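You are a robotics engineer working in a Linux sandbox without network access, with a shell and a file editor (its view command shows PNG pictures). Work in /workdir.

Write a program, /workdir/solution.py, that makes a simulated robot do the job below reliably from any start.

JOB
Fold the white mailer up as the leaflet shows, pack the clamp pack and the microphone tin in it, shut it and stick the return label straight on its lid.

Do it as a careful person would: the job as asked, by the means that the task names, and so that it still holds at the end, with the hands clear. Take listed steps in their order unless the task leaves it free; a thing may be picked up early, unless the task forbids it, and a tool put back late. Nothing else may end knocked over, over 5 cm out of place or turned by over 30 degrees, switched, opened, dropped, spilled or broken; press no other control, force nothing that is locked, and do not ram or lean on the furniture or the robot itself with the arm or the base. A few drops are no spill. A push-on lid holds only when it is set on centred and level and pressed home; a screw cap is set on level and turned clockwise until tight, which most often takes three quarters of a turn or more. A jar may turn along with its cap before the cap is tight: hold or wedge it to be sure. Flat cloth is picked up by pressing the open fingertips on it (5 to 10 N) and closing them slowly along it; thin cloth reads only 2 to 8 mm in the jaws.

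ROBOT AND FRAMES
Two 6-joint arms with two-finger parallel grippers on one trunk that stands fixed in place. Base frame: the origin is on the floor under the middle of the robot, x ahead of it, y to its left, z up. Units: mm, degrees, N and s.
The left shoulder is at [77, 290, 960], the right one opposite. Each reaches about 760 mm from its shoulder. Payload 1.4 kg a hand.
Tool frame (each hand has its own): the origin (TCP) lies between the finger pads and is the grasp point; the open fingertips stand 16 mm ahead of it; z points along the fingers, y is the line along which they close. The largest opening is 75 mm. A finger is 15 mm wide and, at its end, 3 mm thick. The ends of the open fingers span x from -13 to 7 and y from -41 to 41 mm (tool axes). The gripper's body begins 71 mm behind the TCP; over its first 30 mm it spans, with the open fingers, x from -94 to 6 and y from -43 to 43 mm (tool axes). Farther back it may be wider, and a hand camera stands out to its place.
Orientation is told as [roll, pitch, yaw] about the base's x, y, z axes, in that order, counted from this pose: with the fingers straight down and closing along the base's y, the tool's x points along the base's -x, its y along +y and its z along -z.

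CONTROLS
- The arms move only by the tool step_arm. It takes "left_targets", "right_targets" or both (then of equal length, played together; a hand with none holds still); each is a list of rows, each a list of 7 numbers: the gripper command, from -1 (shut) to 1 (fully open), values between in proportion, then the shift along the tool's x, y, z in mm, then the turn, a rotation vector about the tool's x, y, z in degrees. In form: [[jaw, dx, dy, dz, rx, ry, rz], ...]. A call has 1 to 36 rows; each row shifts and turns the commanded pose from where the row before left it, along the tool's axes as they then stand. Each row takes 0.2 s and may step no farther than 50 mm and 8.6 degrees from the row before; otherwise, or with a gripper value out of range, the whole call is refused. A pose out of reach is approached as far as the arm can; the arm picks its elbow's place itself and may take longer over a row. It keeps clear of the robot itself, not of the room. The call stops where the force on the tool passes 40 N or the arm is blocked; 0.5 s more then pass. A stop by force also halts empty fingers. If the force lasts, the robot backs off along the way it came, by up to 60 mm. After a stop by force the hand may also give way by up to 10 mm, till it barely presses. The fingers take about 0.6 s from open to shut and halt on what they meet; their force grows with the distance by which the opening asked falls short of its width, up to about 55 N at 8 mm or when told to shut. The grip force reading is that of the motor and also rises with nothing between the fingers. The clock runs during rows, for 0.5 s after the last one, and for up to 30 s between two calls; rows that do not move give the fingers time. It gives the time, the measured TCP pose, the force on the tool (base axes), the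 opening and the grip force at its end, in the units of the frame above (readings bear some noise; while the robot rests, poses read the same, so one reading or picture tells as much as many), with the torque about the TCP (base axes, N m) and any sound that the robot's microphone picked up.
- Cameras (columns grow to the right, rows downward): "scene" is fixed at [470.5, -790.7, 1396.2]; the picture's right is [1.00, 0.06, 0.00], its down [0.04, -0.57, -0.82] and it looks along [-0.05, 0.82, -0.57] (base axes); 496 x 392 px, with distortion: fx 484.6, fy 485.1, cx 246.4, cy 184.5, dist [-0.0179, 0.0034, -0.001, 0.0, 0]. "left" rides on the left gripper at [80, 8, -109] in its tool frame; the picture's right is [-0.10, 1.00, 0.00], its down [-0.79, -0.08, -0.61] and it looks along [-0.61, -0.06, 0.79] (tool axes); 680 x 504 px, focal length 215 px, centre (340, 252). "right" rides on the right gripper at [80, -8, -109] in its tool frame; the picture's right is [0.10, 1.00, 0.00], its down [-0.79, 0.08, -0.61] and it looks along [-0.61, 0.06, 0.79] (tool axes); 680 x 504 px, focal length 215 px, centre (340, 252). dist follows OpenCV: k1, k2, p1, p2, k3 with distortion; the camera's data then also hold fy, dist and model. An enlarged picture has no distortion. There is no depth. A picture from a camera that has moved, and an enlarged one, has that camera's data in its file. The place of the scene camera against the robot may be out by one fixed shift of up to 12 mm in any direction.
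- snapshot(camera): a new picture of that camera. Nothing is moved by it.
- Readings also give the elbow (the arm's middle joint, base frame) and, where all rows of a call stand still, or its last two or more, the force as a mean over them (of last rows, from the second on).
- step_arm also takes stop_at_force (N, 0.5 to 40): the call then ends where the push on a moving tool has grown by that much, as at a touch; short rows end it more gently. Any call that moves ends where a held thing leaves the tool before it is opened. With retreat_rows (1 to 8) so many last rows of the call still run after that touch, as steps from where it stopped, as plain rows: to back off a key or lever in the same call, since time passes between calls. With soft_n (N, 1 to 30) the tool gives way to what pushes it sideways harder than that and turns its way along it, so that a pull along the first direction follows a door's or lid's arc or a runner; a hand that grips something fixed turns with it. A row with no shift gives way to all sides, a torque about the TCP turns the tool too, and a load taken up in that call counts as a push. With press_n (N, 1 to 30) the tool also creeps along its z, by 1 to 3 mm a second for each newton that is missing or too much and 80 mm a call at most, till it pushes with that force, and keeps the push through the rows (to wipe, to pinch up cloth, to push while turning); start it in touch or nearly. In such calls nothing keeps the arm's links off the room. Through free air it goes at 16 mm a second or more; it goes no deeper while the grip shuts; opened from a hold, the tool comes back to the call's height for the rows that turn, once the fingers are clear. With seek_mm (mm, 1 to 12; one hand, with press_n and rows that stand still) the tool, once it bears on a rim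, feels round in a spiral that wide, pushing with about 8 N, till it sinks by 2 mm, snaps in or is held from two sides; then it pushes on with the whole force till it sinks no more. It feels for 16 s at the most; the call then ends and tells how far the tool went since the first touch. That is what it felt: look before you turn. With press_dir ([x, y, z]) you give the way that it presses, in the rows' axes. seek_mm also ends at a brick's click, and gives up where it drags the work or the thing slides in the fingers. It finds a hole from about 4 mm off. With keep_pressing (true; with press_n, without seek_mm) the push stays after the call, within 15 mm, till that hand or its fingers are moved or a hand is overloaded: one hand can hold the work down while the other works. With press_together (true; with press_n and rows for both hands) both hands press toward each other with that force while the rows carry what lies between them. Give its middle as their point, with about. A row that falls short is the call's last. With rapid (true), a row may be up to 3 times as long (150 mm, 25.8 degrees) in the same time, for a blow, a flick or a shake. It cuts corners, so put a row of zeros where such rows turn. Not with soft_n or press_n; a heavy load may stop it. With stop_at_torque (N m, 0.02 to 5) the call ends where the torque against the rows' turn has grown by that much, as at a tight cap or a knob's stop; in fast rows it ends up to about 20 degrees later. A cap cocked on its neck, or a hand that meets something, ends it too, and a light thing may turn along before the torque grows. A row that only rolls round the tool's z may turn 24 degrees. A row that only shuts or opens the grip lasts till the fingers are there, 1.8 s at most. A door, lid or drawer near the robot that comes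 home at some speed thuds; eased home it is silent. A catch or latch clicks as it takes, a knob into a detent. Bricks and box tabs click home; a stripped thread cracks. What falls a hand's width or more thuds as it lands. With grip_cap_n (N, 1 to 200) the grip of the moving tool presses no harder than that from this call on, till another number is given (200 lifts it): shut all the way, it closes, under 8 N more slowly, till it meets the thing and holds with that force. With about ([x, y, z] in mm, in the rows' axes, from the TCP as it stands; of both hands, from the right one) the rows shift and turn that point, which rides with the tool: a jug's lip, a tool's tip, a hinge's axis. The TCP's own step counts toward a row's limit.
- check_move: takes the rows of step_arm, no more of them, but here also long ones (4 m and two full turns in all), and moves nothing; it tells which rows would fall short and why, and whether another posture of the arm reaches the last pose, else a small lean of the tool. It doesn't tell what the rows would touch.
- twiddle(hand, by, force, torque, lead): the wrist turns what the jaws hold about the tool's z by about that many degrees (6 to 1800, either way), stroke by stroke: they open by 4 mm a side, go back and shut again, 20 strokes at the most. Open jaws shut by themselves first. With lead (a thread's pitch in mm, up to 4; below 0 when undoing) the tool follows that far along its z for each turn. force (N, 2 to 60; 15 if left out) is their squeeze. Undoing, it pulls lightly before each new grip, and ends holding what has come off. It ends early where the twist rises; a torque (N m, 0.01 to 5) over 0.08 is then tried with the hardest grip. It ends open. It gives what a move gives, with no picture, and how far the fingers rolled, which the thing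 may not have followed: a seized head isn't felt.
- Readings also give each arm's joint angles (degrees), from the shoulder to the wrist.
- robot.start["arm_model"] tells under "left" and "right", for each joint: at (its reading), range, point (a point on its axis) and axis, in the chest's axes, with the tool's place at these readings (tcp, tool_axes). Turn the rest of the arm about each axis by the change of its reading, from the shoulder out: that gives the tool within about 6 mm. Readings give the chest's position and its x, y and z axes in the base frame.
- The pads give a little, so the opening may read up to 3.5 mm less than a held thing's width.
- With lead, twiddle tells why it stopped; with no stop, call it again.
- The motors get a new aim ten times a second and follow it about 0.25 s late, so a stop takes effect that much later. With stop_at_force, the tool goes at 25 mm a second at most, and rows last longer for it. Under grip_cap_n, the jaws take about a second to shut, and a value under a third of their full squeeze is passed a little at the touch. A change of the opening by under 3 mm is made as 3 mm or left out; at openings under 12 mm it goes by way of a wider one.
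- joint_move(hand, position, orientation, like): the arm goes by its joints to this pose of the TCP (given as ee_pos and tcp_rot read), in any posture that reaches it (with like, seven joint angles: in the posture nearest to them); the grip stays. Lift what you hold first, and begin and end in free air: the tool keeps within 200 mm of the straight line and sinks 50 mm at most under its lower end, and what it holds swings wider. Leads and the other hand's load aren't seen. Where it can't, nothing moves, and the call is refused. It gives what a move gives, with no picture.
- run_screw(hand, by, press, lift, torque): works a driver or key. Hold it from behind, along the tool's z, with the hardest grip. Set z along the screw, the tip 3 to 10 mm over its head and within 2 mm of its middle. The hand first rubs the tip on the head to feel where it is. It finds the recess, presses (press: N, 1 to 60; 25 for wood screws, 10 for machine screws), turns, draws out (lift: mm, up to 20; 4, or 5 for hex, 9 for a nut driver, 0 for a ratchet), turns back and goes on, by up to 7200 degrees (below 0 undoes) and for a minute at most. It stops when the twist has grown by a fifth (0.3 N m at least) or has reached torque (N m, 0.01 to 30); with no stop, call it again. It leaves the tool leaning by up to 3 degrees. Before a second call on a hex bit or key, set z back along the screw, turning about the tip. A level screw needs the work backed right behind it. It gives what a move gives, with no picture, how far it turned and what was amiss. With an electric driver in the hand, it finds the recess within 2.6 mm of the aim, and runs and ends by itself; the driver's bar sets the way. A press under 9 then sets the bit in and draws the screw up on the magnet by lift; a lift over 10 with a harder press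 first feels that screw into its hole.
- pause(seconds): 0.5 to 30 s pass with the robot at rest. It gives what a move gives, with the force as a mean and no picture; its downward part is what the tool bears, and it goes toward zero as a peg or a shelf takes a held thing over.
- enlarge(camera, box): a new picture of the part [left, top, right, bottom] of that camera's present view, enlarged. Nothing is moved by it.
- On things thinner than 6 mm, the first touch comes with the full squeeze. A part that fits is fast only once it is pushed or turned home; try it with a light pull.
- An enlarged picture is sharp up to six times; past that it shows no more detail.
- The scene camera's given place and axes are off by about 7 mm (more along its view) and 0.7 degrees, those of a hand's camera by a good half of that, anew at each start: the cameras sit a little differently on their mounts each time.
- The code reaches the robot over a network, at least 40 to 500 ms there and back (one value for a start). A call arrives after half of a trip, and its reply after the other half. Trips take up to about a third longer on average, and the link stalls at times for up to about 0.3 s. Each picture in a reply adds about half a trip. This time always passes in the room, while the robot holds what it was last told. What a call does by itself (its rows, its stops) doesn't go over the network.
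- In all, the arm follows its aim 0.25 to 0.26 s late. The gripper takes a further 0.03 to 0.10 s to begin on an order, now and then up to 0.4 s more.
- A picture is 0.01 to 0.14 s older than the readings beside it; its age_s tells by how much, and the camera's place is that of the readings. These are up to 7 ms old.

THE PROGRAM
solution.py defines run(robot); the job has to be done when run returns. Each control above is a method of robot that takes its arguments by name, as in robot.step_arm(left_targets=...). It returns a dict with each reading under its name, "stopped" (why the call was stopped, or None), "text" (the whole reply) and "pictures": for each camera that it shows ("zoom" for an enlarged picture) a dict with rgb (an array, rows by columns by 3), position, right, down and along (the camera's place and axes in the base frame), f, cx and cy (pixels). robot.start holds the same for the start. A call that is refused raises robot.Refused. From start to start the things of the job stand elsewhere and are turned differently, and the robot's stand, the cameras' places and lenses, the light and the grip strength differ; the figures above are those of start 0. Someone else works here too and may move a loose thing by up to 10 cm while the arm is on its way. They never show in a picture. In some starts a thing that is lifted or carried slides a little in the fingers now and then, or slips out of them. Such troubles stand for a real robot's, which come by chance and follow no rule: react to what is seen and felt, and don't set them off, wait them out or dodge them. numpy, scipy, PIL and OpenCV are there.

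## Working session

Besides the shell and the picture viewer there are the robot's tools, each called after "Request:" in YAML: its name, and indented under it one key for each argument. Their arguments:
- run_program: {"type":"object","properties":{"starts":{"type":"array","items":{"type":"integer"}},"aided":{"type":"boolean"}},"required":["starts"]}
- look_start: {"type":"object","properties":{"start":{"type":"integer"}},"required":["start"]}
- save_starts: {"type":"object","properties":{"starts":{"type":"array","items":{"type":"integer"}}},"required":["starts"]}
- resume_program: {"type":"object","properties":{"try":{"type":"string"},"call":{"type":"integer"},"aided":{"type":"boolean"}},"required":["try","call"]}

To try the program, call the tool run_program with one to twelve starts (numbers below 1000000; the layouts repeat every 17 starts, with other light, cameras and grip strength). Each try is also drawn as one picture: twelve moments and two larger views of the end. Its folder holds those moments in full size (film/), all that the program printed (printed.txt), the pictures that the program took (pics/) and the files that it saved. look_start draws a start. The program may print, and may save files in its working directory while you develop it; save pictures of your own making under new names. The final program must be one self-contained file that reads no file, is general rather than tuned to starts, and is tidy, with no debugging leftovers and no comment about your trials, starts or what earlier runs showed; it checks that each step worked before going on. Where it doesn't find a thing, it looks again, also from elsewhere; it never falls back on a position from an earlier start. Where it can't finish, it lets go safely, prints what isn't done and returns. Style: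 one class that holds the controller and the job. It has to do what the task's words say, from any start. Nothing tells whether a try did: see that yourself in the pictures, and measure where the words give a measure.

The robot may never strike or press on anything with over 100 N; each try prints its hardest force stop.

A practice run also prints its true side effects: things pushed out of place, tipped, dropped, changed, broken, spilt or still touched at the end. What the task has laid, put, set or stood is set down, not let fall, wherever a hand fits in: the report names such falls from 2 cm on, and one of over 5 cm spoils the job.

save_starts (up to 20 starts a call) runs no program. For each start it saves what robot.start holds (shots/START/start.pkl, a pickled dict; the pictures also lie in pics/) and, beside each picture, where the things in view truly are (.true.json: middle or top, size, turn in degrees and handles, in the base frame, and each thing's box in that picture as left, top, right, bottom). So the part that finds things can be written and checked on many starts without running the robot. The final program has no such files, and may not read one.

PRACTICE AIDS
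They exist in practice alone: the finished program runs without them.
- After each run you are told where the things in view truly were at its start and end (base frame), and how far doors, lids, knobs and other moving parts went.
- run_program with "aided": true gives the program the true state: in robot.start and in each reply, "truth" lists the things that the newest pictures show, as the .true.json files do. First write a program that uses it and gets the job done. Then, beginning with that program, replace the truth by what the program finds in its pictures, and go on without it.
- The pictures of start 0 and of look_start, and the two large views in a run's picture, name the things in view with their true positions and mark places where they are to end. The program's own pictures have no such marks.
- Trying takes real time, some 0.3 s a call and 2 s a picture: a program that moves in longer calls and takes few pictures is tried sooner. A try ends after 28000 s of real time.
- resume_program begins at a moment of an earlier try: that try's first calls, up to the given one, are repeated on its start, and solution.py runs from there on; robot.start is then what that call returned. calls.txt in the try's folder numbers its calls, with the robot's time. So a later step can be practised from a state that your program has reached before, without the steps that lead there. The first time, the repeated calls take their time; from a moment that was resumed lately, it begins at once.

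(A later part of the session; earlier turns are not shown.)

View /workdir/tmp/a.jpg

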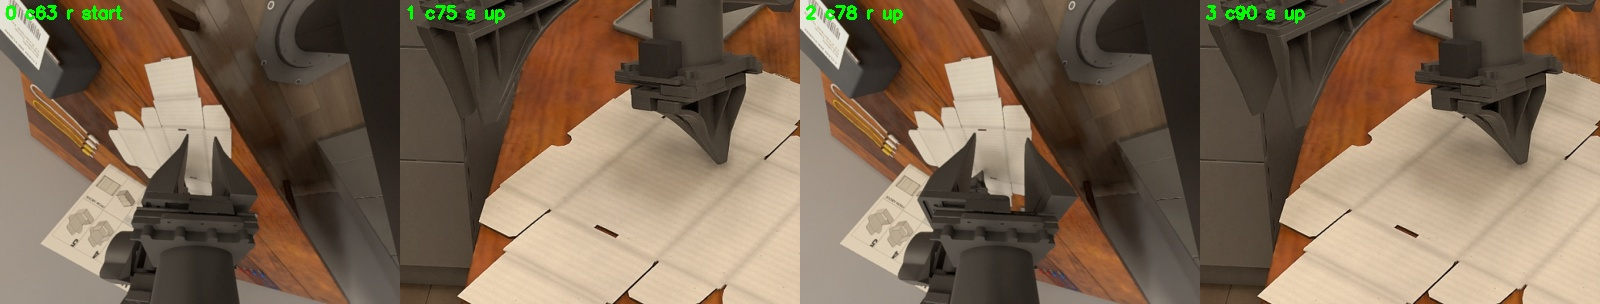

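```bash
cd /workdir; ls; cat dev/core.py
```

```text
dev
mk.py
out.sh
pics
runs
shots
show.py
solution.py
start0
tmp
import numpy as np
import cv2
from scipy.optimize import least_squares
from scipy.spatial.transform import Rotation

HANDS = ('left', 'right')
SIDE = {'left': 1, 'right': -1}
JOINTS = [0, 1, 3, 4, 5, 6]
DOWN = np.diag([-1.0, 1.0, -1.0])
TIP = np.array([1.0, 0.0, 16.0])
TABLE = 740.0
CARD = 3.0
HALF_OUTLINE = [(260.3, 0), (260.3, 46), (258.8, 53.5), (254, 61.2), (246.5, 66.1), (239, 67.6), (210, 67.6), (209.5, 73.1),
                (202.5, 73.2), (185.5, 120.4), (154.2, 120.4), (141.4, 112.6), (130.8, 104.6), (122.1, 96.1), (116, 87.3),
                (113, 80.2), (107, 81.3), (105.6, 102.7), (91.3, 127.6), (59.2, 127.7), (55, 123.6), (53.3, 123.6), (53.3, 141.4),
                (49.1, 141.8), (45.9, 202.5), (10.3, 202.5), (7.8, 205.6), (-7.8, 205.6), (-10.3, 202.5), (-45.9, 202.5),
                (-49.1, 141.8), (-53.3, 141.4), (-53.3, 123.6), (-55, 123.6), (-59.2, 127.7), (-91.3, 127.6), (-105.6, 102.7),
                (-107, 81.3), (-109, 80.8), (-109, 11), (-103.4, 9.4), (-99.4, 5.4), (-98, 0)]
OUTLINE = np.array(HALF_OUTLINE + [(u, -v) for u, v in HALF_OUTLINE[-2:0:-1]])


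def turn(x=0.0, y=0.0, z=0.0):
    """The rotation matrix of a rotation vector in degrees."""
    return Rotation.from_rotvec([x, y, z], degrees=True).as_matrix()


def turn_of(R):
    """The rotation vector, in degrees, of a rotation matrix."""
    return Rotation.from_matrix(R).as_rotvec(degrees=True)


def unit(v):
    return np.asarray(v, float) / np.linalg.norm(v)


class MailerJob:
    def __init__(self, robot):
        self.robot = robot
        self.state = robot.start
        self.arm = {h: self.read_arm(h) for h in HANDS}
        self.offset = {h: np.zeros(6) for h in HANDS}
        self.command = {h: self.reading(h) for h in HANDS}
        self.jaw = {h: self.state[h + '_grip_width'] for h in HANDS}
        self.mount = {}
        for h in HANDS:
            p, R = self.reading(h)
            cp, cR = self.given_camera(self.state['pictures'][h])
            self.mount[h] = (R.T @ (cp - p), R.T @ cR)
        self.box_p, self.box_R = np.zeros(3), np.eye(3)

    # ---------------------------------------------------------------- kinematics

    def read_arm(self, hand):
        model = self.state['arm_model'][hand]
        chest = np.array(self.state['chest position'])
        axis = np.array([unit(a) for a in np.array(model['axis'])[JOINTS]])
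        low, high = np.array(model['range'])[JOINTS].T
        return dict(at=np.array(model['at'])[JOINTS], low=low, high=high, axis=axis,
                    point=np.array(model['point'])[JOINTS] + chest,
                    cross=np.array([np.cross(np.eye(3), a) for a in axis]), tcp=np.array(model['tcp']) + chest,
                    tool=Rotation.from_matrix(np.array(model['tool_axes']).T).as_matrix())

    def chain(self, hand, q):
        """The TCP's pose and the joints' points and axes at these joint angles."""
        arm = self.arm[hand]
        R, t = np.eye(3), np.zeros(3)
        points, axes = [], []
        for K, a, p, d in zip(arm['cross'], arm['axis'], arm['point'], np.radians(q - arm['at'])):
            points.append(R @ p + t)
            axes.append(R @ a)
            M = np.eye(3) + np.sin(d) * K + (1 - np.cos(d)) * K @ K
            t = t + R @ (p - M @ p)
            R = R @ M
        return R @ arm['tcp'] + t, R @ arm['tool'], np.array(points), np.array(axes)

    def solve(self, hand, p, R, q):
        """Joint angles near q for a TCP pose, and by how many mm the pose is missed."""
        arm = self.arm[hand]
        for _ in range(60):
            pq, Rq, points, axes = self.chain(hand, q)
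            e = np.r_[p - pq, 150 * np.radians(turn_of(R @ Rq.T))]
            miss = np.linalg.norm(e)
            if miss < 0.05:
                break
            J = np.hstack([np.cross(axes, pq - points), 150 * axes]).T
            dq = np.degrees(J.T @ np.linalg.solve(J @ J.T + (20 + miss) * np.eye(6), e))
            new = np.clip(q + dq * min(1, 25 / np.abs(dq).max()), arm['low'], arm['high'])
            if np.abs(new - q).max() < 0.005:
                break
            q = new
        return q, miss

    def margin(self, hand, q):
        return min((q - self.arm[hand]['low']).min(), (self.arm[hand]['high'] - q).min())

    def joints(self, hand):
        return np.array(self.state[hand + '_joint angles'])[JOINTS]

    def reading(self, hand):
        R = Rotation.from_euler('xyz', self.state[hand + '_tcp_rot'], degrees=True).as_matrix() @ DOWN
        return np.array(self.state[hand + '_ee_pos']), R

    def corrected(self, hand, p, R, q, offset):
        """The true TCP pose that belongs to a pose and joint angles as they are read."""
        p0, R0 = self.chain(hand, q)[:2]
        p1, R1 = self.chain(hand, q + offset)[:2]
        return p + p1 - p0, R1 @ R0.T @ R

    def tip(self, hand):
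        """The true pose of the point between the fingertips."""
        p, R = self.corrected(hand, *self.reading(hand), self.joints(hand), self.offset[hand])
        return p + R @ TIP, R

    def aim(self, hand):
        """The true pose of the fingertips that is now commanded."""
        p, R = self.command[hand]
        p, R = self.corrected(hand, p, R, self.solve(hand, p, R, self.joints(hand))[0], self.offset[hand])
        return p + R @ TIP, R

    # ---------------------------------------------------------------- motion

    def track(self, hand, poses, step, swing):
        """The TCP commands, row by row, that take the fingertips through these true poses."""
        p0, R0 = self.aim(hand)
        q = self.joints(hand) + self.offset[hand]
        out = []
        for p1, R1 in poses:
            w = turn_of(R0.T @ R1)
            n = max(1, int(np.ceil(np.linalg.norm(p1 - p0) / step)), int(np.ceil(np.linalg.norm(w) / swing)))
            for s in np.arange(1, n + 1) / n:
                R = R0 @ turn(*(s * w))
                q, miss = self.solve(hand, p0 + s * (p1 - p0) - R @ TIP, R, q)
                if miss > 1.0 or self.margin(hand, q - self.offset[hand]) < 1.0:
                    return None
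                out.append(self.chain(hand, q - self.offset[hand])[:2])
            p0, R0 = p1, R1
        return out

    def move(self, left=None, right=None, jaw=None, step=30.0, swing=7.0, rest=0, **options):
        """Take the fingertips of one hand or both through lists of true poses."""
        tracks = {h: self.track(h, poses, step, swing) for h, poses in zip(HANDS, (left, right)) if poses is not None}
        if any(t is None for t in tracks.values()):
            raise RuntimeError('a pose is out of reach')
        self.jaw.update(jaw or {})
        n = max(len(t) for t in tracks.values()) + rest
        rows = {}
        for h, track in tracks.items():
            p0, R0 = self.command[h]
            rows[h] = []
            for p, R in track + [track[-1] if track else (p0, R0)] * (n - len(track)):
                row = np.r_[np.clip(self.jaw[h] / 37.5 - 1, -1, 1), R0.T @ (p - p0), turn_of(R0.T @ R)]
                rows[h].append([round(float(x), 5) for x in row])
                p0, R0 = p, R
            self.command[h] = (p0, R0)
        for k in range(0, n, 36):
            self.state = self.robot.step_arm(**{h + '_targets': r[k:k + 36] for h, r in rows.items()}, **options)
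            if self.state['stopped'] or 'out of reach' in self.state['text']:
                for h in rows:
                    self.command[h] = self.reading(h)
                return self.state['stopped'] or 'out of reach'
        return None

    def go(self, hand, *poses, jaw=None, **options):
        return self.move(**{hand: list(poses)}, jaw=None if jaw is None else {hand: jaw}, **options)

    def settle(self, hand, p, R, within=1.0, tries=3):
        """Bring the fingertips to a pose in free air, making up for the joints' friction."""
        for _ in range(tries):
            error = p - self.tip(hand)[0]
            if np.linalg.norm(error) < within:
                break
            self.go(hand, (self.aim(hand)[0] + error, R), rest=1)

    def force(self, hand):
        return np.array(self.state[hand + '_ft_force'])

    def at(self, u, v, z):
        """The place in the room of a point in the mailer's frame, z above the table."""
        return self.box_p + self.box_R @ np.array([u, v, z], float)

    def local(self, p):
        return self.box_R.T @ (p - self.box_p)

    # ---------------------------------------------------------------- cameras

    @staticmethod
    def given_camera(picture):
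        axes = np.c_[picture['right'], picture['down'], picture['along']]
        return np.array(picture['position']), Rotation.from_matrix(axes).as_matrix()

    def camera(self, hand):
        p, R = self.tip(hand)
        return p + R @ (self.mount[hand][0] - TIP), R @ self.mount[hand][1]

    def look(self, camera, box=None):
        """A new picture, with the camera's pose as well as it is known."""
        if box is None:
            reply = self.robot.snapshot(camera=camera)
        else:
            reply = self.robot.enlarge(camera=camera, box=[int(round(b)) for b in box])
        picture = dict(next(iter(reply['pictures'].values())))
        picture['p'], picture['R'] = self.given_camera(picture)
        if camera != 'scene':
            picture['p'], picture['R'] = self.camera(camera)
        self.on_look(camera, picture, reply)
        return picture

    @staticmethod
    def project(picture, points):
        X = (np.asarray(points, float) - picture['p']) @ picture['R']
        return np.array([picture['cx'], picture['cy']]) + picture['f'] * X[..., :2] / np.maximum(X[..., 2:], 1.0)

    @staticmethod
    def sample(image, uv):
        uv = (uv - 0.5).astype(np.float32)
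        return cv2.remap(image, uv[..., 0], uv[..., 1], cv2.INTER_LINEAR, borderMode=cv2.BORDER_CONSTANT,
                         borderValue=(np.nan,) * 4)

    @staticmethod
    def rim_points(outline, step=6.0):
        """Points along a closed outline, with their outward normals."""
        points, normals = [], []
        for a, b in zip(outline, np.roll(outline, -1, 0)):
            length = np.linalg.norm(b - a)
            if length >= 7:
                t = (b - a) / length
                n = max(1, int((length - 4) / step))
                for s in (np.arange(n) + 0.5) / n * (length - 4) + 2:
                    points.append(a + t * s)
                    normals.append([t[1], -t[0]])
        return np.array(points), np.array(normals)

    def fit_blank(self, picture, reaches=(30, 20, 12, 6, 4, 3, 3)):
        """The pose of the flat blank in the camera's axes, from its outline, and the number of points that fit."""
        R, t = picture['R'].T @ self.box_R, picture['R'].T @ (self.box_p - picture['p'])
        rgb = cv2.GaussianBlur(picture['rgb'].astype(np.float32), (0, 0), 0.7)
        rim, normal = self.rim_points(OUTLINE)
        outward = np.c_[normal, np.zeros(len(rim))]
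        f, centre = picture['f'], np.array([picture['cx'], picture['cy']])

        def pixel(X):
            return centre + f * X[:, :2] / np.maximum(X[:, 2:], 1.0)

        for reach in reaches:
            facing = (((-R.T @ t)[:2] - rim) * normal).sum(1) > 0
            P = np.c_[rim, np.where(facing, 0.0, CARD)]
            X = P @ R.T + t
            uv = pixel(X)
            n = (pixel(X + np.cross([0, 0, 1], outward) @ R.T) - uv) @ np.array([[0, -1], [1, 0]])
            n *= (np.sign(((pixel(X + outward @ R.T) - uv) * n).sum(1)) / (np.linalg.norm(n, axis=1) + 1e-9))[:, None]
            s = np.arange(-reach - 3, reach + 3.01, 0.5)
            strip = self.sample(rgb, uv[:, None] + s[None, :, None] * n[:, None])
            red, blue = strip[..., 0], strip[..., 2]
            fall = np.nan_to_num(blue[:, 4:-8] - blue[:, 8:-4])
            inside, outside = blue[:, :-12], blue[:, 12:]
            valid = (outside < 0.5 * inside) & (outside < 0.62 * red[:, 12:]) & (inside > 0.55 * red[:, :-12]) & (inside > 50)
            k = (fall * valid * np.exp(-0.5 * (s[6:-6] / reach) ** 2)).argmax(1)
            i = np.arange(len(k))
            good = (fall[i, k] * valid[i, k] > 15) & (X[:, 2] > 20) & (k > 0) & (k < fall.shape[1] - 1)
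            if good.sum() < 20:
                return R, t, 0
            k = np.clip(k, 1, fall.shape[1] - 2)
            a, b, c = fall[i, k - 1], fall[i, k], fall[i, k + 1]
            shift = s[6:-6][k] + 0.5 * np.clip(0.5 * (a - c) / np.minimum(a - 2 * b + c, -1e-3), -1, 1)
            seen, n, P = (uv + n * shift[:, None])[good], n[good], P[good]
            for _ in range(6):
                X = P @ R.T + t
                r = ((seen - pixel(X)) * n).sum(1)
                g = f * np.c_[n / X[:, 2:], -(n * X[:, :2]).sum(1) / X[:, 2] ** 2]
                J = np.c_[np.cross(X, g), g]
                w = 1 / (1 + (r / max(0.5, reach / 6)) ** 2)
                dx = np.linalg.solve(J.T @ (J * w[:, None]) + np.diag([1e3] * 3 + [1e-2] * 3), J.T @ (w * r))
                M = Rotation.from_rotvec(dx[:3]).as_matrix()
                R, t = M @ R, M @ t + dx[3:]
        return R, t, int((np.abs(r) < 1).sum())

    # ---------------------------------------------------------------- calibration

    def stance(self, hand, p, lean=0.0, side=0.0, roll=0.0):
        """An orientation whose fingers lean away from the shoulder by `lean` and point to the left by `side`."""
        away = p - self.arm[hand]['point'][0]
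        return turn(z=np.degrees(np.arctan2(away[1], away[0]))) @ turn(side, -lean) @ turn(z=roll) @ DOWN

    def park(self, hand):
        return np.array([250.0, 330.0 * SIDE[hand], 985.0]), DOWN

    def calibrate(self):
        """Find the joints' offsets, the hand cameras' places and the blank's pose from views of the blank."""
        views = []
        for h in HANDS:
            s = SIDE[h]
            for u, v, z, lean, side, roll in ((-20, 90, 130, 5, 0, 20), (10, 20, 120, 25, -15, -70), (0, 40, 90, 15, 20, -85),
                                              (0, 90, 100, 0, 0, 0), (30, 30, 130, 30, 0, 10), (30, 20, 90, 20, -15, 75),
                                              (20, 70, 110, 10, 15, 85), (0, 20, 80, 15, 0, 30)):
                p = self.box_p + [u, s * v, z]
                for more in (0, 8, 16):
                    R = self.stance(h, p, lean + more, s * side, s * roll)
                    if self.track(h, [(p, R)], 30, 7):
                        break
                else:
                    continue
                self.go(h, (p, R), jaw=0, rest=1)
                R_seen, t_seen, n = self.fit_blank(self.look(h))
                if n > 60:
                    views.append((h, *self.reading(h), self.joints(h), R_seen, t_seen))
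            self.go(h, self.park(h), step=40)
        mount, box_p, box_R = dict(self.mount), self.box_p, self.box_R

        def apply(x):
            for h, y in zip(HANDS, (x[:12], x[12:24])):
                self.offset[h] = y[:6] + [0, 0, 0.7, -1.6, 0, 0]
                self.mount[h] = (mount[h][0] + y[6:9], turn(*y[9:]) @ mount[h][1])
            self.box_p, self.box_R = box_p + [x[24], x[25], 0], turn(z=x[26]) @ box_R

        def errors(x):
            apply(x)
            out = [x * np.r_[np.tile([1.5] * 3 + [0.6] * 3 + [0.2] * 3 + [1.5] * 3, 2), 0.02, 0.02, 0.05]]
            for h, p, R, q, R_seen, t_seen in views:
                p, R = self.corrected(h, p, R, q, self.offset[h])
                cp, cR = p + R @ self.mount[h][0], R @ self.mount[h][1]
                M = self.box_R @ R_seen.T @ cR.T
                out.append(np.r_[self.box_p + M @ (p - cp - cR @ t_seen) - p, 3 * turn_of(M)])
            return np.concatenate(out)

        fit = least_squares(errors, np.zeros(27), loss='soft_l1', f_scale=2.0)
        apply(fit.x)
        print('calibrated on %d views to %.1f mm' % (len(views), np.std(fit.fun[27:])), fit.x)

    def facing(self, fingers, camera):
        """The orientation with the fingers along one direction and the camera toward another (mailer's axes)."""
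        z = unit(fingers)
        x = unit(camera - (camera @ z) * z)
        return self.box_R @ np.c_[x, np.cross(z, x), z]

    def refit_blank(self, picture):
        R, t, n = self.fit_blank(picture)
        if n < 50:
            return False
        R, p = picture['R'] @ R, picture['p'] + picture['R'] @ t
        self.box_p, self.box_R = np.r_[p[:2], TABLE], turn(z=np.degrees(np.arctan2(R[1, 0], R[0, 0])))
        return True
```

```bash
cd /workdir; cat dev/devtools.py; cat mk.py; cat show.py; cat out.sh; cat dev/e8.py; ls runs tries 2>/dev/null; ls dev
```

```text
import pickle, base64
np.set_printoptions(precision=1, suppress=True, linewidth=200)
SHORT={'front wall':'F','back wall':'B','lid':'lid','tuck flap':'flap','left front ear':'LFe','right front ear':'RFe','left back ear':'LBe','right back ear':'RBe','left outer wall':'Lo','right outer wall':'Ro','left wall top':'Lt','right wall top':'Rt','left inner wall':'Li','right inner wall':'Ri','left lid wing':'Lw','right lid wing':'Rw'}
class Dev(MailerJob):
    def __init__(s, robot):
        s.log=[]; s.ncall=0; s.tag=''
        class W:
            def __getattr__(w, n):
                a=getattr(robot,n)
                if n in ('start','Refused'): return a
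                def f(**k):
                    s.ncall+=1; r=a(**k)
                    if 'truth' in r: s.truth=r['truth']
                    for line in r['text'].split('\n'):
                        if any(x in line for x in ('sound','heard','click','stopped','reach','thud')): print('   !',s.ncall,line[:200])
                    return r
                return f
        st=dict(robot.start)
        if 'arm_model' not in st or 'left' not in st.get('pictures',{}) or st['time']>0:
            s.robot=W(); s.state=st; s.truth=st.get('truth'); return
        super().__init__(W()); s.truth=st.get('truth')
    def on_look(s, camera, picture, reply):
        s.log.append(dict(tag=s.tag,call=s.ncall,cam=camera,pic=picture,truth=reply.get('truth'),box=(s.box_p,s.box_R),tips={h:s.tip(h) for h in HANDS},jaw={h:s.state[h+'_grip_width'] for h in HANDS},q={h:s.joints(h) for h in HANDS},ang=dict(getattr(s,'angle',{}))))
    def T(s): return {t['name'].replace('white mailer ',''):t for t in s.truth or []}
    def ang(s):
        T=s.T(); o=' '.join(f"{v}={T[k]['now']:.0f}" for k,v in SHORT.items() if k in T and abs(T[k]['now'])>0.6)
        if 'white mailer' in T: m=T['white mailer']; o+=f" | box {m['centre']} {m['yaw']+90:.0f} tilt {m['tilt']}"
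        return o
    def say(s, tag, *hands):
        o=f'{s.ncall:3d} {tag}'
        for h in hands:
            o+=f" {h[0]} tip{s.local(s.tip(h)[0])} aim{s.local(s.aim(h)[0])} F{s.box_R.T@s.force(h)} w{s.state[h+'_grip_width']:.1f}"
        print(o, s.ang())
    def zoom(s, P, half, tag='', cam='scene'):
        c=dict(s.scene0) if cam=='scene' else dict(f=215.,cx=340.,cy=252.,size=(504,680))
        if cam!='scene': c['p'],c['R']=s.camera(cam)
        u,v=s.project(c,P); z=(P-c['p'])@c['R'][:,2]; H,W=c['size']
        hw=min(half*c['f']/z,W/2-1); hh=hw*H/W
        u=np.clip(u,hw,W-hw); v=np.clip(v,hh,H-hh); s.tag=tag
        return s.look(cam,[u-hw,v-hh,u+hw,v+hh])
    def box_from_truth(s):
        m=s.T()['white mailer']; s.box_p=np.array(m['centre'][:2]+[740.]); s.box_R=turn(z=m['yaw']+90)
        if not hasattr(s,'scene0'):
            c=dict(s.state['pictures']['scene']); c['p'],c['R']=s.given_camera(c); c['size']=c.pop('rgb').shape[:2]; s.scene0=c
    def mark(s, name):
        d={k:v for k,v in s.__dict__.items() if k not in ('robot','log','state','truth')}
        d['state']={k:v for k,v in s.state.items() if k not in ('pictures','truth')}
        pickle.dump(d,open(f'mark_{name}.pkl','wb')); print('MARK',name,'call',s.ncall)
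    def restore(s):
        s.__dict__.update(pickle.loads(base64.b64decode(MARK))); s.log=[]
def run(robot):
    s=Dev(robot)
    try:
        if MARK: s.restore()
        experiment(s)
    finally:
        pickle.dump(s.log,open('log.pkl','wb'))
def sd(a): return np.sin(np.radians(a))
def cd(a): return np.cos(np.radians(a))
A=lambda *a: np.array(a,float)
import sys,base64
# mk.py exp.py [mark.pkl]
src=open('/workdir/dev/core.py').read()+open('/workdir/dev/devtools.py').read()
mark=base64.b64encode(open(sys.argv[2],'rb').read()).decode() if len(sys.argv)>2 else ''
src+=f'\nMARK={mark!r}\n'+open(sys.argv[1]).read()
compile(src,'solution.py','exec'); open('/workdir/solution.py','w').write(src)
import sys,glob,pickle,cv2,numpy as np
# show.py [run] [idx list|tag] : montage of logged pictures
d=sorted(glob.glob('/workdir/runs/*'))[-1] if len(sys.argv)<2 or sys.argv[1]=='-' else sorted(glob.glob('/workdir/runs/'+sys.argv[1]+'*'))[-1]
L=pickle.load(open(d+'/log.pkl','rb'))
sel=list(range(len(L)))
if len(sys.argv)>2:
    a=sys.argv[2]
    sel=eval('sel['+a+']') if ':' in a else [int(x) for x in a.split(',')] if a.replace(',','').replace('-','').isdigit() else [i for i in sel if any(L[i]['tag'].startswith(t) for t in a.split(','))]
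n=len(sel); cols=int(sys.argv[3]) if len(sys.argv)>3 else (3 if n<=9 else 4 if n<=16 else 5); w=min(600,1600//cols); h=int(w*0.76)
ims=[]
for i in sel:
    im=cv2.resize(L[i]['pic']['rgb'][...,::-1],(w,h),interpolation=cv2.INTER_AREA); im=(255*(im/255.)**0.8).astype(np.uint8)
    cv2.putText(im,f"{i} c{L[i]['call']} {L[i]['cam'][0]} {L[i]['tag']}",(5,18),0,0.55,(0,255,0),2); ims.append(im)
while len(ims)%cols and n>cols: ims.append(np.zeros_like(ims[0]))
cv2.imwrite('/workdir/tmp/a.jpg',np.vstack([np.hstack(ims[k:k+cols]) for k in range(0,len(ims),cols)])); print(d,len(L))
d=$(ls -d /workdir/runs/* | tail -1); python3 -c "
import sys
t=open('$d/printed.txt').read()
print(t[:-2000] if len(t)>2000 else '')"
def trial(s,lean,jaw,push,v=-45):
    R=s.facing([sd(lean),0.0,-cd(lean)],np.array([0,-1.,0]))
    o=-R[:,1]*jaw/2
    s.go('right',(s.at(-125,v,60)+o,R),jaw=jaw,rest=1)
    print('refit',s.refit_blank(s.look('right')),s.box_p)
    p=s.at(-116,v,12)+o
    s.go('right',(p,R),rest=1); s.settle('right',p,R)
    b=s.aim('right')[0]-s.tip('right')[0]; b[2]=0
    s.go('right',(s.at(-116,v,-2)+b+o,R),step=4); s.say('down','right')
    s.go('right',(s.at(-109+push,v,-2)+o,R),step=4); s.say('push','right')
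    for a in (8,16,24,34,45):
        r=57.5-push
        s.go('right',(s.at(-51.4-r*cd(a),v,1.5+58*sd(a))+o,R),step=4); s.say(f'a{a}','right')
    s.zoom(s.at(-60,0,20),170,'up')
    s.go('right',(s.at(-130,v,60)+o,R),step=10,rest=2); s.say('off','right')
def experiment(s):
    s.go('left',(s.at(10,50,-42),s.aim('left')[1]),step=4); s.say('hold','left')
    trial(s,25,30,30)
    s.mark('t1')
    trial(s,8,60,36)
runs:
002_start5
003_start5
004_start0
005_start0
006_start11
006_start15
007_start11
008_start11
009_start0
010_start0
011_start0
012_start0
base.py
common.py
core.py
devtools.py
e1.py
e2.py
e3.py
e4.py
e5.py
e6.py
e7.py
e8.py
flat.py
kin.py
```

```bash
cd /workdir; ls tmp pics start0/pics shots/0 shots/0/pics; cat shots/0/pics/000_scene.true.json | python3 -c "
import json,sys
d=json.load(sys.stdin)
for t in (d if isinstance(d,list) else d.get('things',d)): print(t)
"
```

```text
pics:

shots/0:
pics
start.pkl

shots/0/pics:
000_left.json
000_left.png
000_left.true.json
000_right.json
000_right.png
000_right.true.json
000_scene.json
000_scene.png
000_scene.true.json

start0/pics:
000_left.json
000_left.png
000_right.json
000_right.png
000_scene.json
000_scene.png

tmp:
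D.pkl
a.jpg
a.png
b.png
blank.png
cal0.pkl
cal11.pkl
hold0.pkl
m0.jpg
m1.jpg
m2.jpg
t.py
{'name': 'white mailer', 'centre': [432.0, -7.0, 741.0], 'size': [166.0, 103.0, 3.0], 'yaw': -121.0, 'tilt': 0, 'foot_top_z': [740.0, 743.0], 'box': [208, 198, 294, 259]}
{'name': 'clamp pack', 'centre': [454.0, 276.0, 752.0], 'size': [56.0, 40.0, 17.0], 'yaw': -25.0, 'tilt': 0, 'foot_top_z': [744.0, 761.0], 'box': [253, 144, 280, 161]}
{'name': 'white mailer inside', 'top': [435.0, -9.0, 743.0], 'size': [122.0, 76.0], 'yaw': -121.0}
{'name': 'microphone tin', 'centre': [500.0, 360.0, 752.0], 'size': [48.0, 48.0, 17.0], 'yaw': -29.0, 'tilt': 0, 'foot_top_z': [744.0, 761.0], 'box': [276, 130, 294, 144]}
{'name': 'return label', 'centre': [460.0, -315.0, 815.0], 'size': [60.0, 85.0, 0.0], 'yaw': -101.0, 'tilt': 0, 'foot_top_z': [814.0, 816.0], 'box': [227, 301, 292, 344]}
{'name': 'white mailer left front ear', 'centre': [417.0, 122.0, 741.0], 'handles': [[429.0, 134.0, 741.0]], 'moves': 'turns', 'axis': [0.86, -0.52, 0.0], 'pivot': [404.0, 104.0, 741.0], 'now': -0.0, 'shut_open': [90.0, 0.0], 'box': [233, 183, 263, 198]}
{'name': 'white mailer front wall', 'centre': [364.0, 35.0, 741.0], 'moves': 'turns', 'axis': [0.52, 0.86, 0.0], 'pivot': [388.0, 20.0, 741.0], 'now': 0.0, 'shut_open': [90.0, 0.0], 'box': [187, 191, 253, 237]}
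{'name': 'white mailer right front ear', 'centre': [312.0, -54.0, 741.0], 'handles': [[306.0, -70.0, 741.0]], 'moves': 'turns', 'axis': [-0.86, 0.52, 0.0], 'pivot': [321.0, -33.0, 741.0], 'now': -0.0, 'shut_open': [90.0, 0.0], 'box': [178, 227, 208, 249]}
{'name': 'white mailer right wall top', 'centre': [358.0, -130.0, 741.0], 'moves': 'turns', 'axis': [-0.86, 0.52, 0.0], 'pivot': [360.0, -127.0, 741.0], 'now': -0.0, 'shut_open': [90.0, 0.0], 'box': [189, 254, 231, 278]}
{'name': 'white mailer right inner wall', 'centre': [342.0, -156.0, 741.0], 'handles': [[331.0, -174.0, 741.0]], 'moves': 'turns', 'axis': [-0.86, 0.52, 0.0], 'pivot': [356.0, -133.0, 741.0], 'now': -0.0, 'shut_open': [90.0, 0.0], 'box': [171, 256, 229, 296]}
{'name': 'white mailer left outer wall', 'centre': [490.0, 89.0, 741.0], 'moves': 'turns', 'axis': [0.86, -0.52, 0.0], 'pivot': [475.0, 65.0, 741.0], 'now': -0.0, 'shut_open': [90.0, 0.0], 'box': [254, 186, 308, 215]}
{'name': 'white mailer right outer wall', 'centre': [374.0, -103.0, 741.0], 'moves': 'turns', 'axis': [-0.86, 0.52, 0.0], 'pivot': [389.0, -78.0, 741.0], 'now': -0.0, 'shut_open': [90.0, 0.0], 'box': [189, 238, 250, 277]}
{'name': 'white mailer left wall top', 'centre': [506.0, 117.0, 741.0], 'moves': 'turns', 'axis': [0.86, -0.52, 0.0], 'pivot': [504.0, 114.0, 741.0], 'now': -0.0, 'shut_open': [90.0, 0.0], 'box': [270, 185, 307, 201]}
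{'name': 'white mailer left inner wall', 'centre': [522.0, 143.0, 741.0], 'handles': [[532.0, 161.0, 741.0]], 'moves': 'turns', 'axis': [0.86, -0.52, 0.0], 'pivot': [508.0, 120.0, 741.0], 'now': -0.0, 'shut_open': [90.0, 0.0], 'box': [271, 175, 317, 199]}
{'name': 'white mailer right back ear', 'centre': [446.0, -135.0, 741.0], 'handles': [[434.0, -147.0, 741.0]], 'moves': 'turns', 'axis': [-0.86, 0.52, 0.0], 'pivot': [460.0, -117.0, 741.0], 'now': 0.0, 'shut_open': [90.0, 0.0], 'box': [240, 258, 275, 281]}
{'name': 'loan tray', 'centre': [477.0, 318.0, 744.0], 'size': [110.0, 200.0, 8.0], 'yaw': -29.0, 'tilt': 0, 'foot_top_z': [740.0, 748.0], 'box': [239, 127, 311, 171]}
```

View /workdir/start0/pics/000_scene.png

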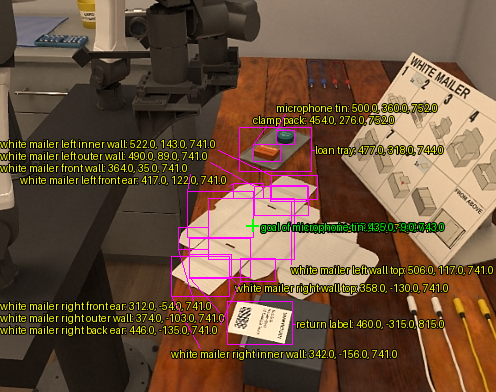

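View /workdir/tmp/blank.png

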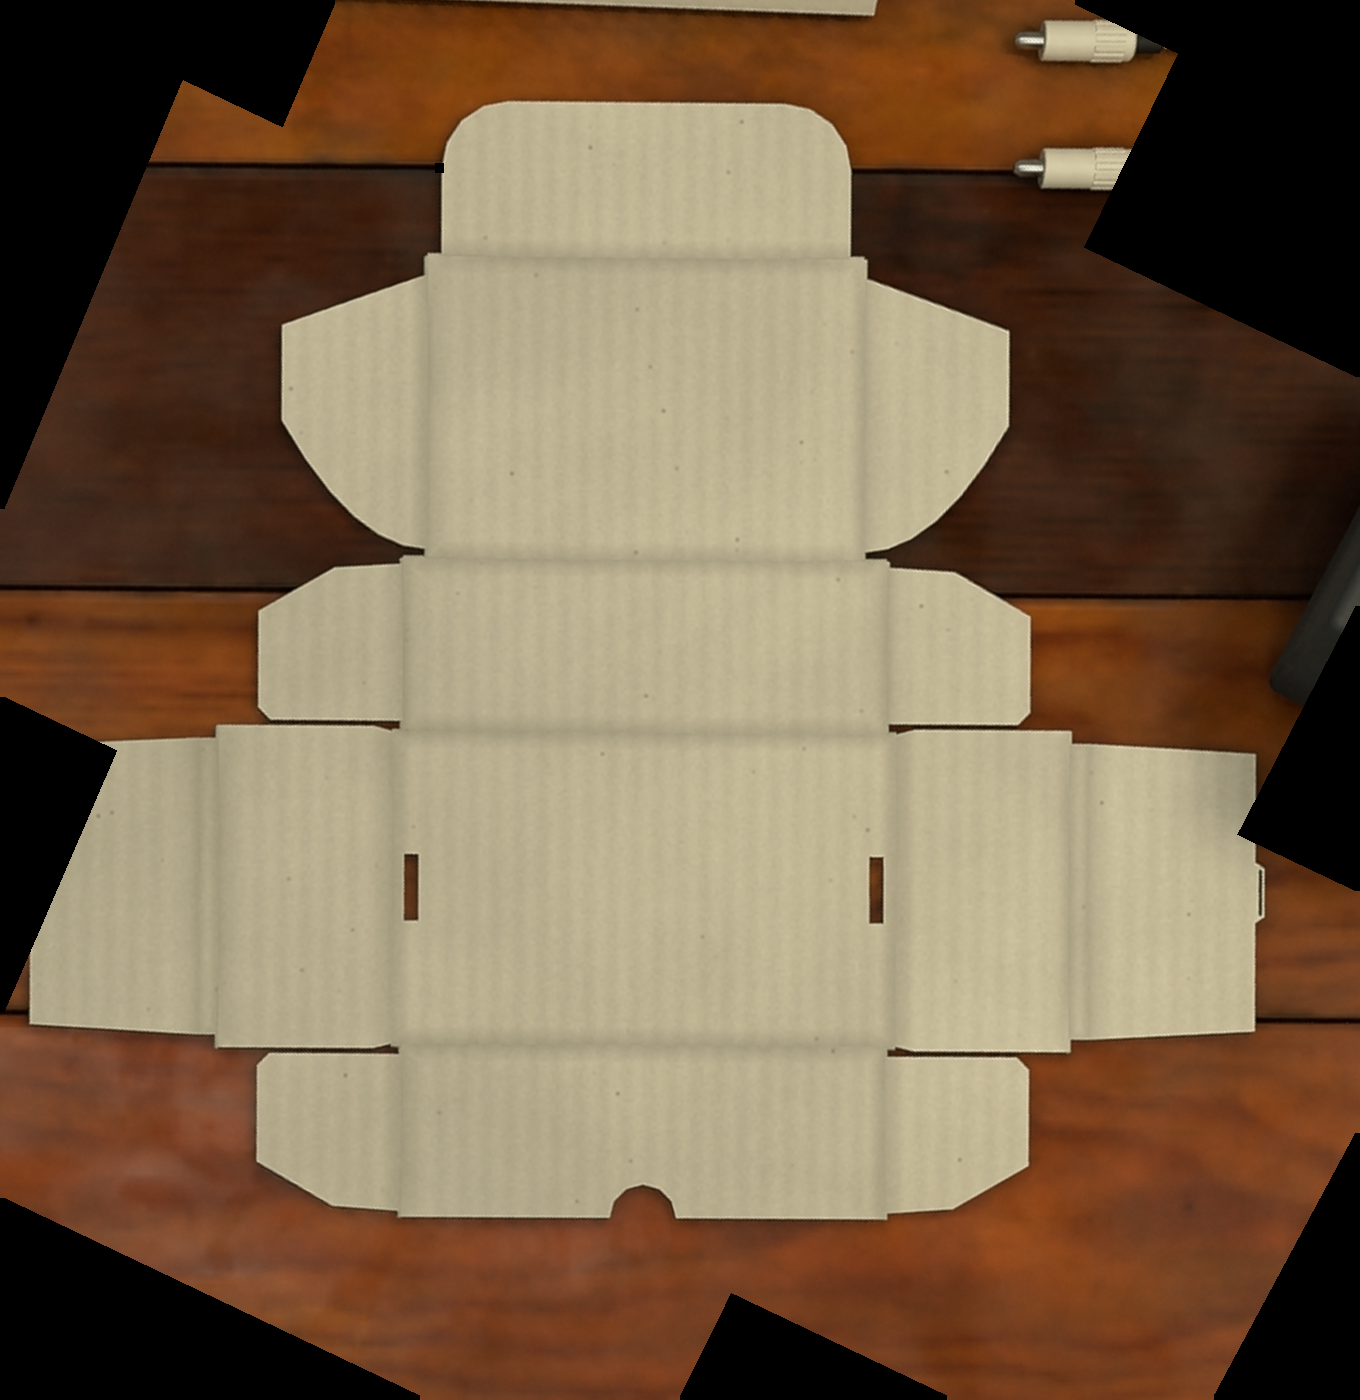

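```bash
cd /workdir; cat dev/e7.py; cat runs/011_start0/printed.txt; ls runs/011_start0 runs/011_start0/film; cat dev/e6.py; cat dev/e5.py
```

```text
def experiment(s):
    s.zoom(s.at(-40,0,0),200,'start')
    h='right'
    for lean,side,jaw in ((20,0,0),(0,0,0)):
        p=s.at(0,-20,0); R=s.stance(h,p,lean,side,0)
        s.go(h,(p+[0,0,60],R),(p+[0,0,14],R),jaw=jaw)
        s.go(h,(p+[0,0,-8],R),step=4); s.say('down',h)
        for d in (10,20,30,40,20,0,-20):
            s.go(h,(p+[0,-d,-8],R),step=4,rest=1); s.say(f'drag {s.tip(h)[0][:2]}',h)
        s.go(h,(s.tip(h)[0]+[0,0,5],R),(s.tip(h)[0]+[0,0,80],R))
    print(s.refit_blank(s.look(h)),s.box_p,turn_of(s.box_R))
    s.go('right',s.park('right'))
    p=s.at(25,50,14)
    RL=s.facing([0.2,-0.3,-1],np.array([0,1.,0]))
    s.go('left',(p+[0,0,40],RL),(p,RL),rest=1)
    s.go('left',(s.at(25,50,-20),RL),step=4); s.say('hold','left')
    s.mark('hold')
 64 down r tip[-118.2  -45.2    5.5] aim[-115.1  -49.    -3. ] F[-1.1  1.1  4.8] w0.0  | box [444.0, 4.0, 741.0] -32 tilt 0
 65 push r tip[-117.1  -44.9    5.2] aim[-108.  -45.   -3.] F[-2.1 -4.7  4.4] w0.0  | box [444.0, 4.0, 741.0] -32 tilt 0
 66 push r tip[-113.8  -43.5    4.8] aim[-98. -45.  -3.] F[-3.8 -5.   6.6] w0.0  | box [444.0, 4.0, 741.0] -32 tilt 0
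 67 push r tip[-101.9  -39.4    5.1] aim[-88. -45.  -3.] F[-3.1 -1.5  3.5] w0.0  | box [448.0, 1.0, 741.0] -31 tilt 0
MARK push call 68
 69 a5 r tip[-97.4 -40.    5.9] aim[-88.3 -45.    6.6] F[-1.6  3.  -0.2] w0.0  | box [451.0, -1.0, 741.0] -30 tilt 0
 70 a10 r tip[-95.7 -43.1   6.1] aim[-87.8 -45.   11.6] F[-1.2  3.  -1.3] w0.0  | box [452.0, -2.0, 741.0] -29 tilt 0
 71 a15 r tip[-94.4 -45.1   7.5] aim[-87.1 -45.   16.5] F[-1.6  2.1 -1.3] w0.0  | box [452.0, -2.0, 741.0] -29 tilt 0
 72 a20 r tip[-89.8 -46.1  12.1] aim[-86.2 -45.   21.3] F[-0.5 -0.8 -1.5] w0.0  | box [452.0, -2.0, 741.0] -29 tilt 0
 73 a30 r tip[-86.3 -46.5  22.7] aim[-83.4 -45.   30.5] F[-0.8  1.6 -1.7] w0.0  | box [452.0, -2.0, 741.0] -29 tilt 0
 74 a40 r tip[-83.1 -48.   30.3] aim[-79.7 -45.   38.8] F[-0.4 -0.5 -0.8] w0.0  | box [452.0, -2.0, 741.0] -29 tilt 0
 75 a50 r tip[-78.4 -47.9  36.7] aim[-75.2 -45.   45.9] F[ 0.8  0.  -1.5] w0.0  | box [452.0, -2.0, 741.0] -29 tilt 0
 76 a60 r tip[-72.9 -47.4  43. ] aim[-69.9 -45.   51.7] F[-0.1  0.3 -1.8] w0.0  | box [452.0, -2.0, 741.0] -29 tilt 0
 78 off r tip[-129.2  -46.4   58.2] aim[-130.  -45.   60.] F[ 0.7 -1.5 -0.9] w0.0  | box [453.0, -2.0, 741.0] -29 tilt 0
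runs/011_start0:
calls.txt
film
film.png
log.pkl
mark_push.pkl
pics
printed.txt
solution.py

runs/011_start0/film:
00_53s.png
01_60s.png
02_66s.png
03_72s.png
04_77s.png
05_83s.png
06_96s.png
07_103s.png
08_110s.png
09_116s.png
10_123s.png
11_127s.png
def experiment(s):
    s.box_from_truth()
    s.move(left=[s.park('left')],right=[s.park('right')],step=40)
    s.calibrate(); print(s.box_p,turn_of(s.box_R))
    s.mark('cal')
    P={h:s.at(0,90*SIDE[h],0) for h in HANDS}
    R={h:s.stance(h,P[h],22,0,0) for h in HANDS}
    s.move(**{h:[(P[h]+[0,0,60],R[h]),(P[h]+[0,0,12],R[h])] for h in HANDS})
    s.move(**{h:[(P[h]+[0,0,-6],R[h])] for h in HANDS},step=8); s.say('down',*HANDS)
    p0=s.box_p.copy(); a0=turn_of(s.box_R)[2]; p1=A(420,0,740)
    s.move(**{h:[(p0+t*(p1-p0)+turn(z=a0*(1-t))@A(0,90*SIDE[h],-6),R[h]) for t in np.linspace(0,1,9)] for h in HANDS},step=8); 
    s.box_p,s.box_R=p1,np.eye(3); s.zoom(s.at(0,0,0),250,'slid'); s.say('slid',*HANDS)
    s.move(**{h:[(s.tip(h)[0]+[0,0,5],R[h]),(s.tip(h)[0]+[0,0,100],R[h])] for h in HANDS})
    for h in HANDS: print(s.refit_blank(s.look(h)),s.box_p,turn_of(s.box_R))
    s.zoom(s.at(0,0,0),250,'slid'); s.say('slid'); s.mark('slid')
    s.go('right',s.park('right'))
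    p=s.at(25,50,25)
    RL=s.facing([0.2,-0.5,-1],np.array([0,1.,0]))
    s.go('left',(p+[0,0,40],RL),(p,RL),rest=1)
    s.go('left',(s.at(25,50,-12),RL),rest=1); s.say('hold','left')
    R=s.facing([sd(25),0.35,-cd(25)],np.array([0,-1.,0]))
    p=s.at(-122,-50,15)
    s.go('right',(p+[0,0,60],R),(p,R),rest=1); s.settle('right',p,R); s.say('above','right')
    s.go('right',(s.at(-122,-50,-5),R),rest=1); s.say('down','right')
    for u in (-112,-106,-100,-94):
        s.go('right',(s.at(u,-50,-3),R),rest=1); s.say('push','right')
    s.zoom(s.at(-60,0,20),170,'push'); s.mark('push')
    for a in (5,10,15,20,30,40,50,60):
        r=43
        s.go('right',(s.at(-51.4-r*cd(a),-50,1.5+r*sd(a)),R),rest=1); s.say(f'a{a}','right')
    s.zoom(s.at(-60,0,20),170,'up')
    s.go('right',(s.at(-130,-50,60),R),rest=3); s.say('off','right')
    s.zoom(s.at(-60,0,20),170,'off')
def sd(a): return np.sin(np.radians(a))
def cd(a): return np.cos(np.radians(a))
def experiment(s):
    p=s.at(25,50,25); RL=s.stance('left',p,25,0,0)
    RL=s.facing([0,-0.5,-1],np.array([0,1.,0]))
    s.go('left',(p+[0,0,40],RL),(p,RL),rest=1)
    s.go('left',(s.at(25,50,-12),RL),rest=1); s.say('hold','left')
    R=s.facing([sd(20),0.35,-cd(20)],np.array([0,-1.,0]))
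    p=s.at(-122,-50,15)
    s.go('right',(p+[0,0,60],R),(p,R),rest=1); s.settle('right',p,R); s.say('above','right')
    s.go('right',(s.at(-122,-50,-5),R),rest=1); s.say('down','right')
    for u in (-112,-106,-100,-94):
        s.go('right',(s.at(u,-50,-3),R),rest=1); s.say('push','right')
    s.zoom(s.at(-60,0,20),170,'push'); s.mark('push')
    for a in (5,10,15,20,30,40,50,60):
        r=43
        s.go('right',(s.at(-51.4-r*cd(a),-50,1.5+r*sd(a)),R),rest=1); s.say(f'a{a}','right')
    s.zoom(s.at(-60,0,20),170,'up')
    s.go('right',(s.at(-130,-50,60),R),rest=3); s.say('off','right')
    s.zoom(s.at(-60,0,20),170,'off')
```

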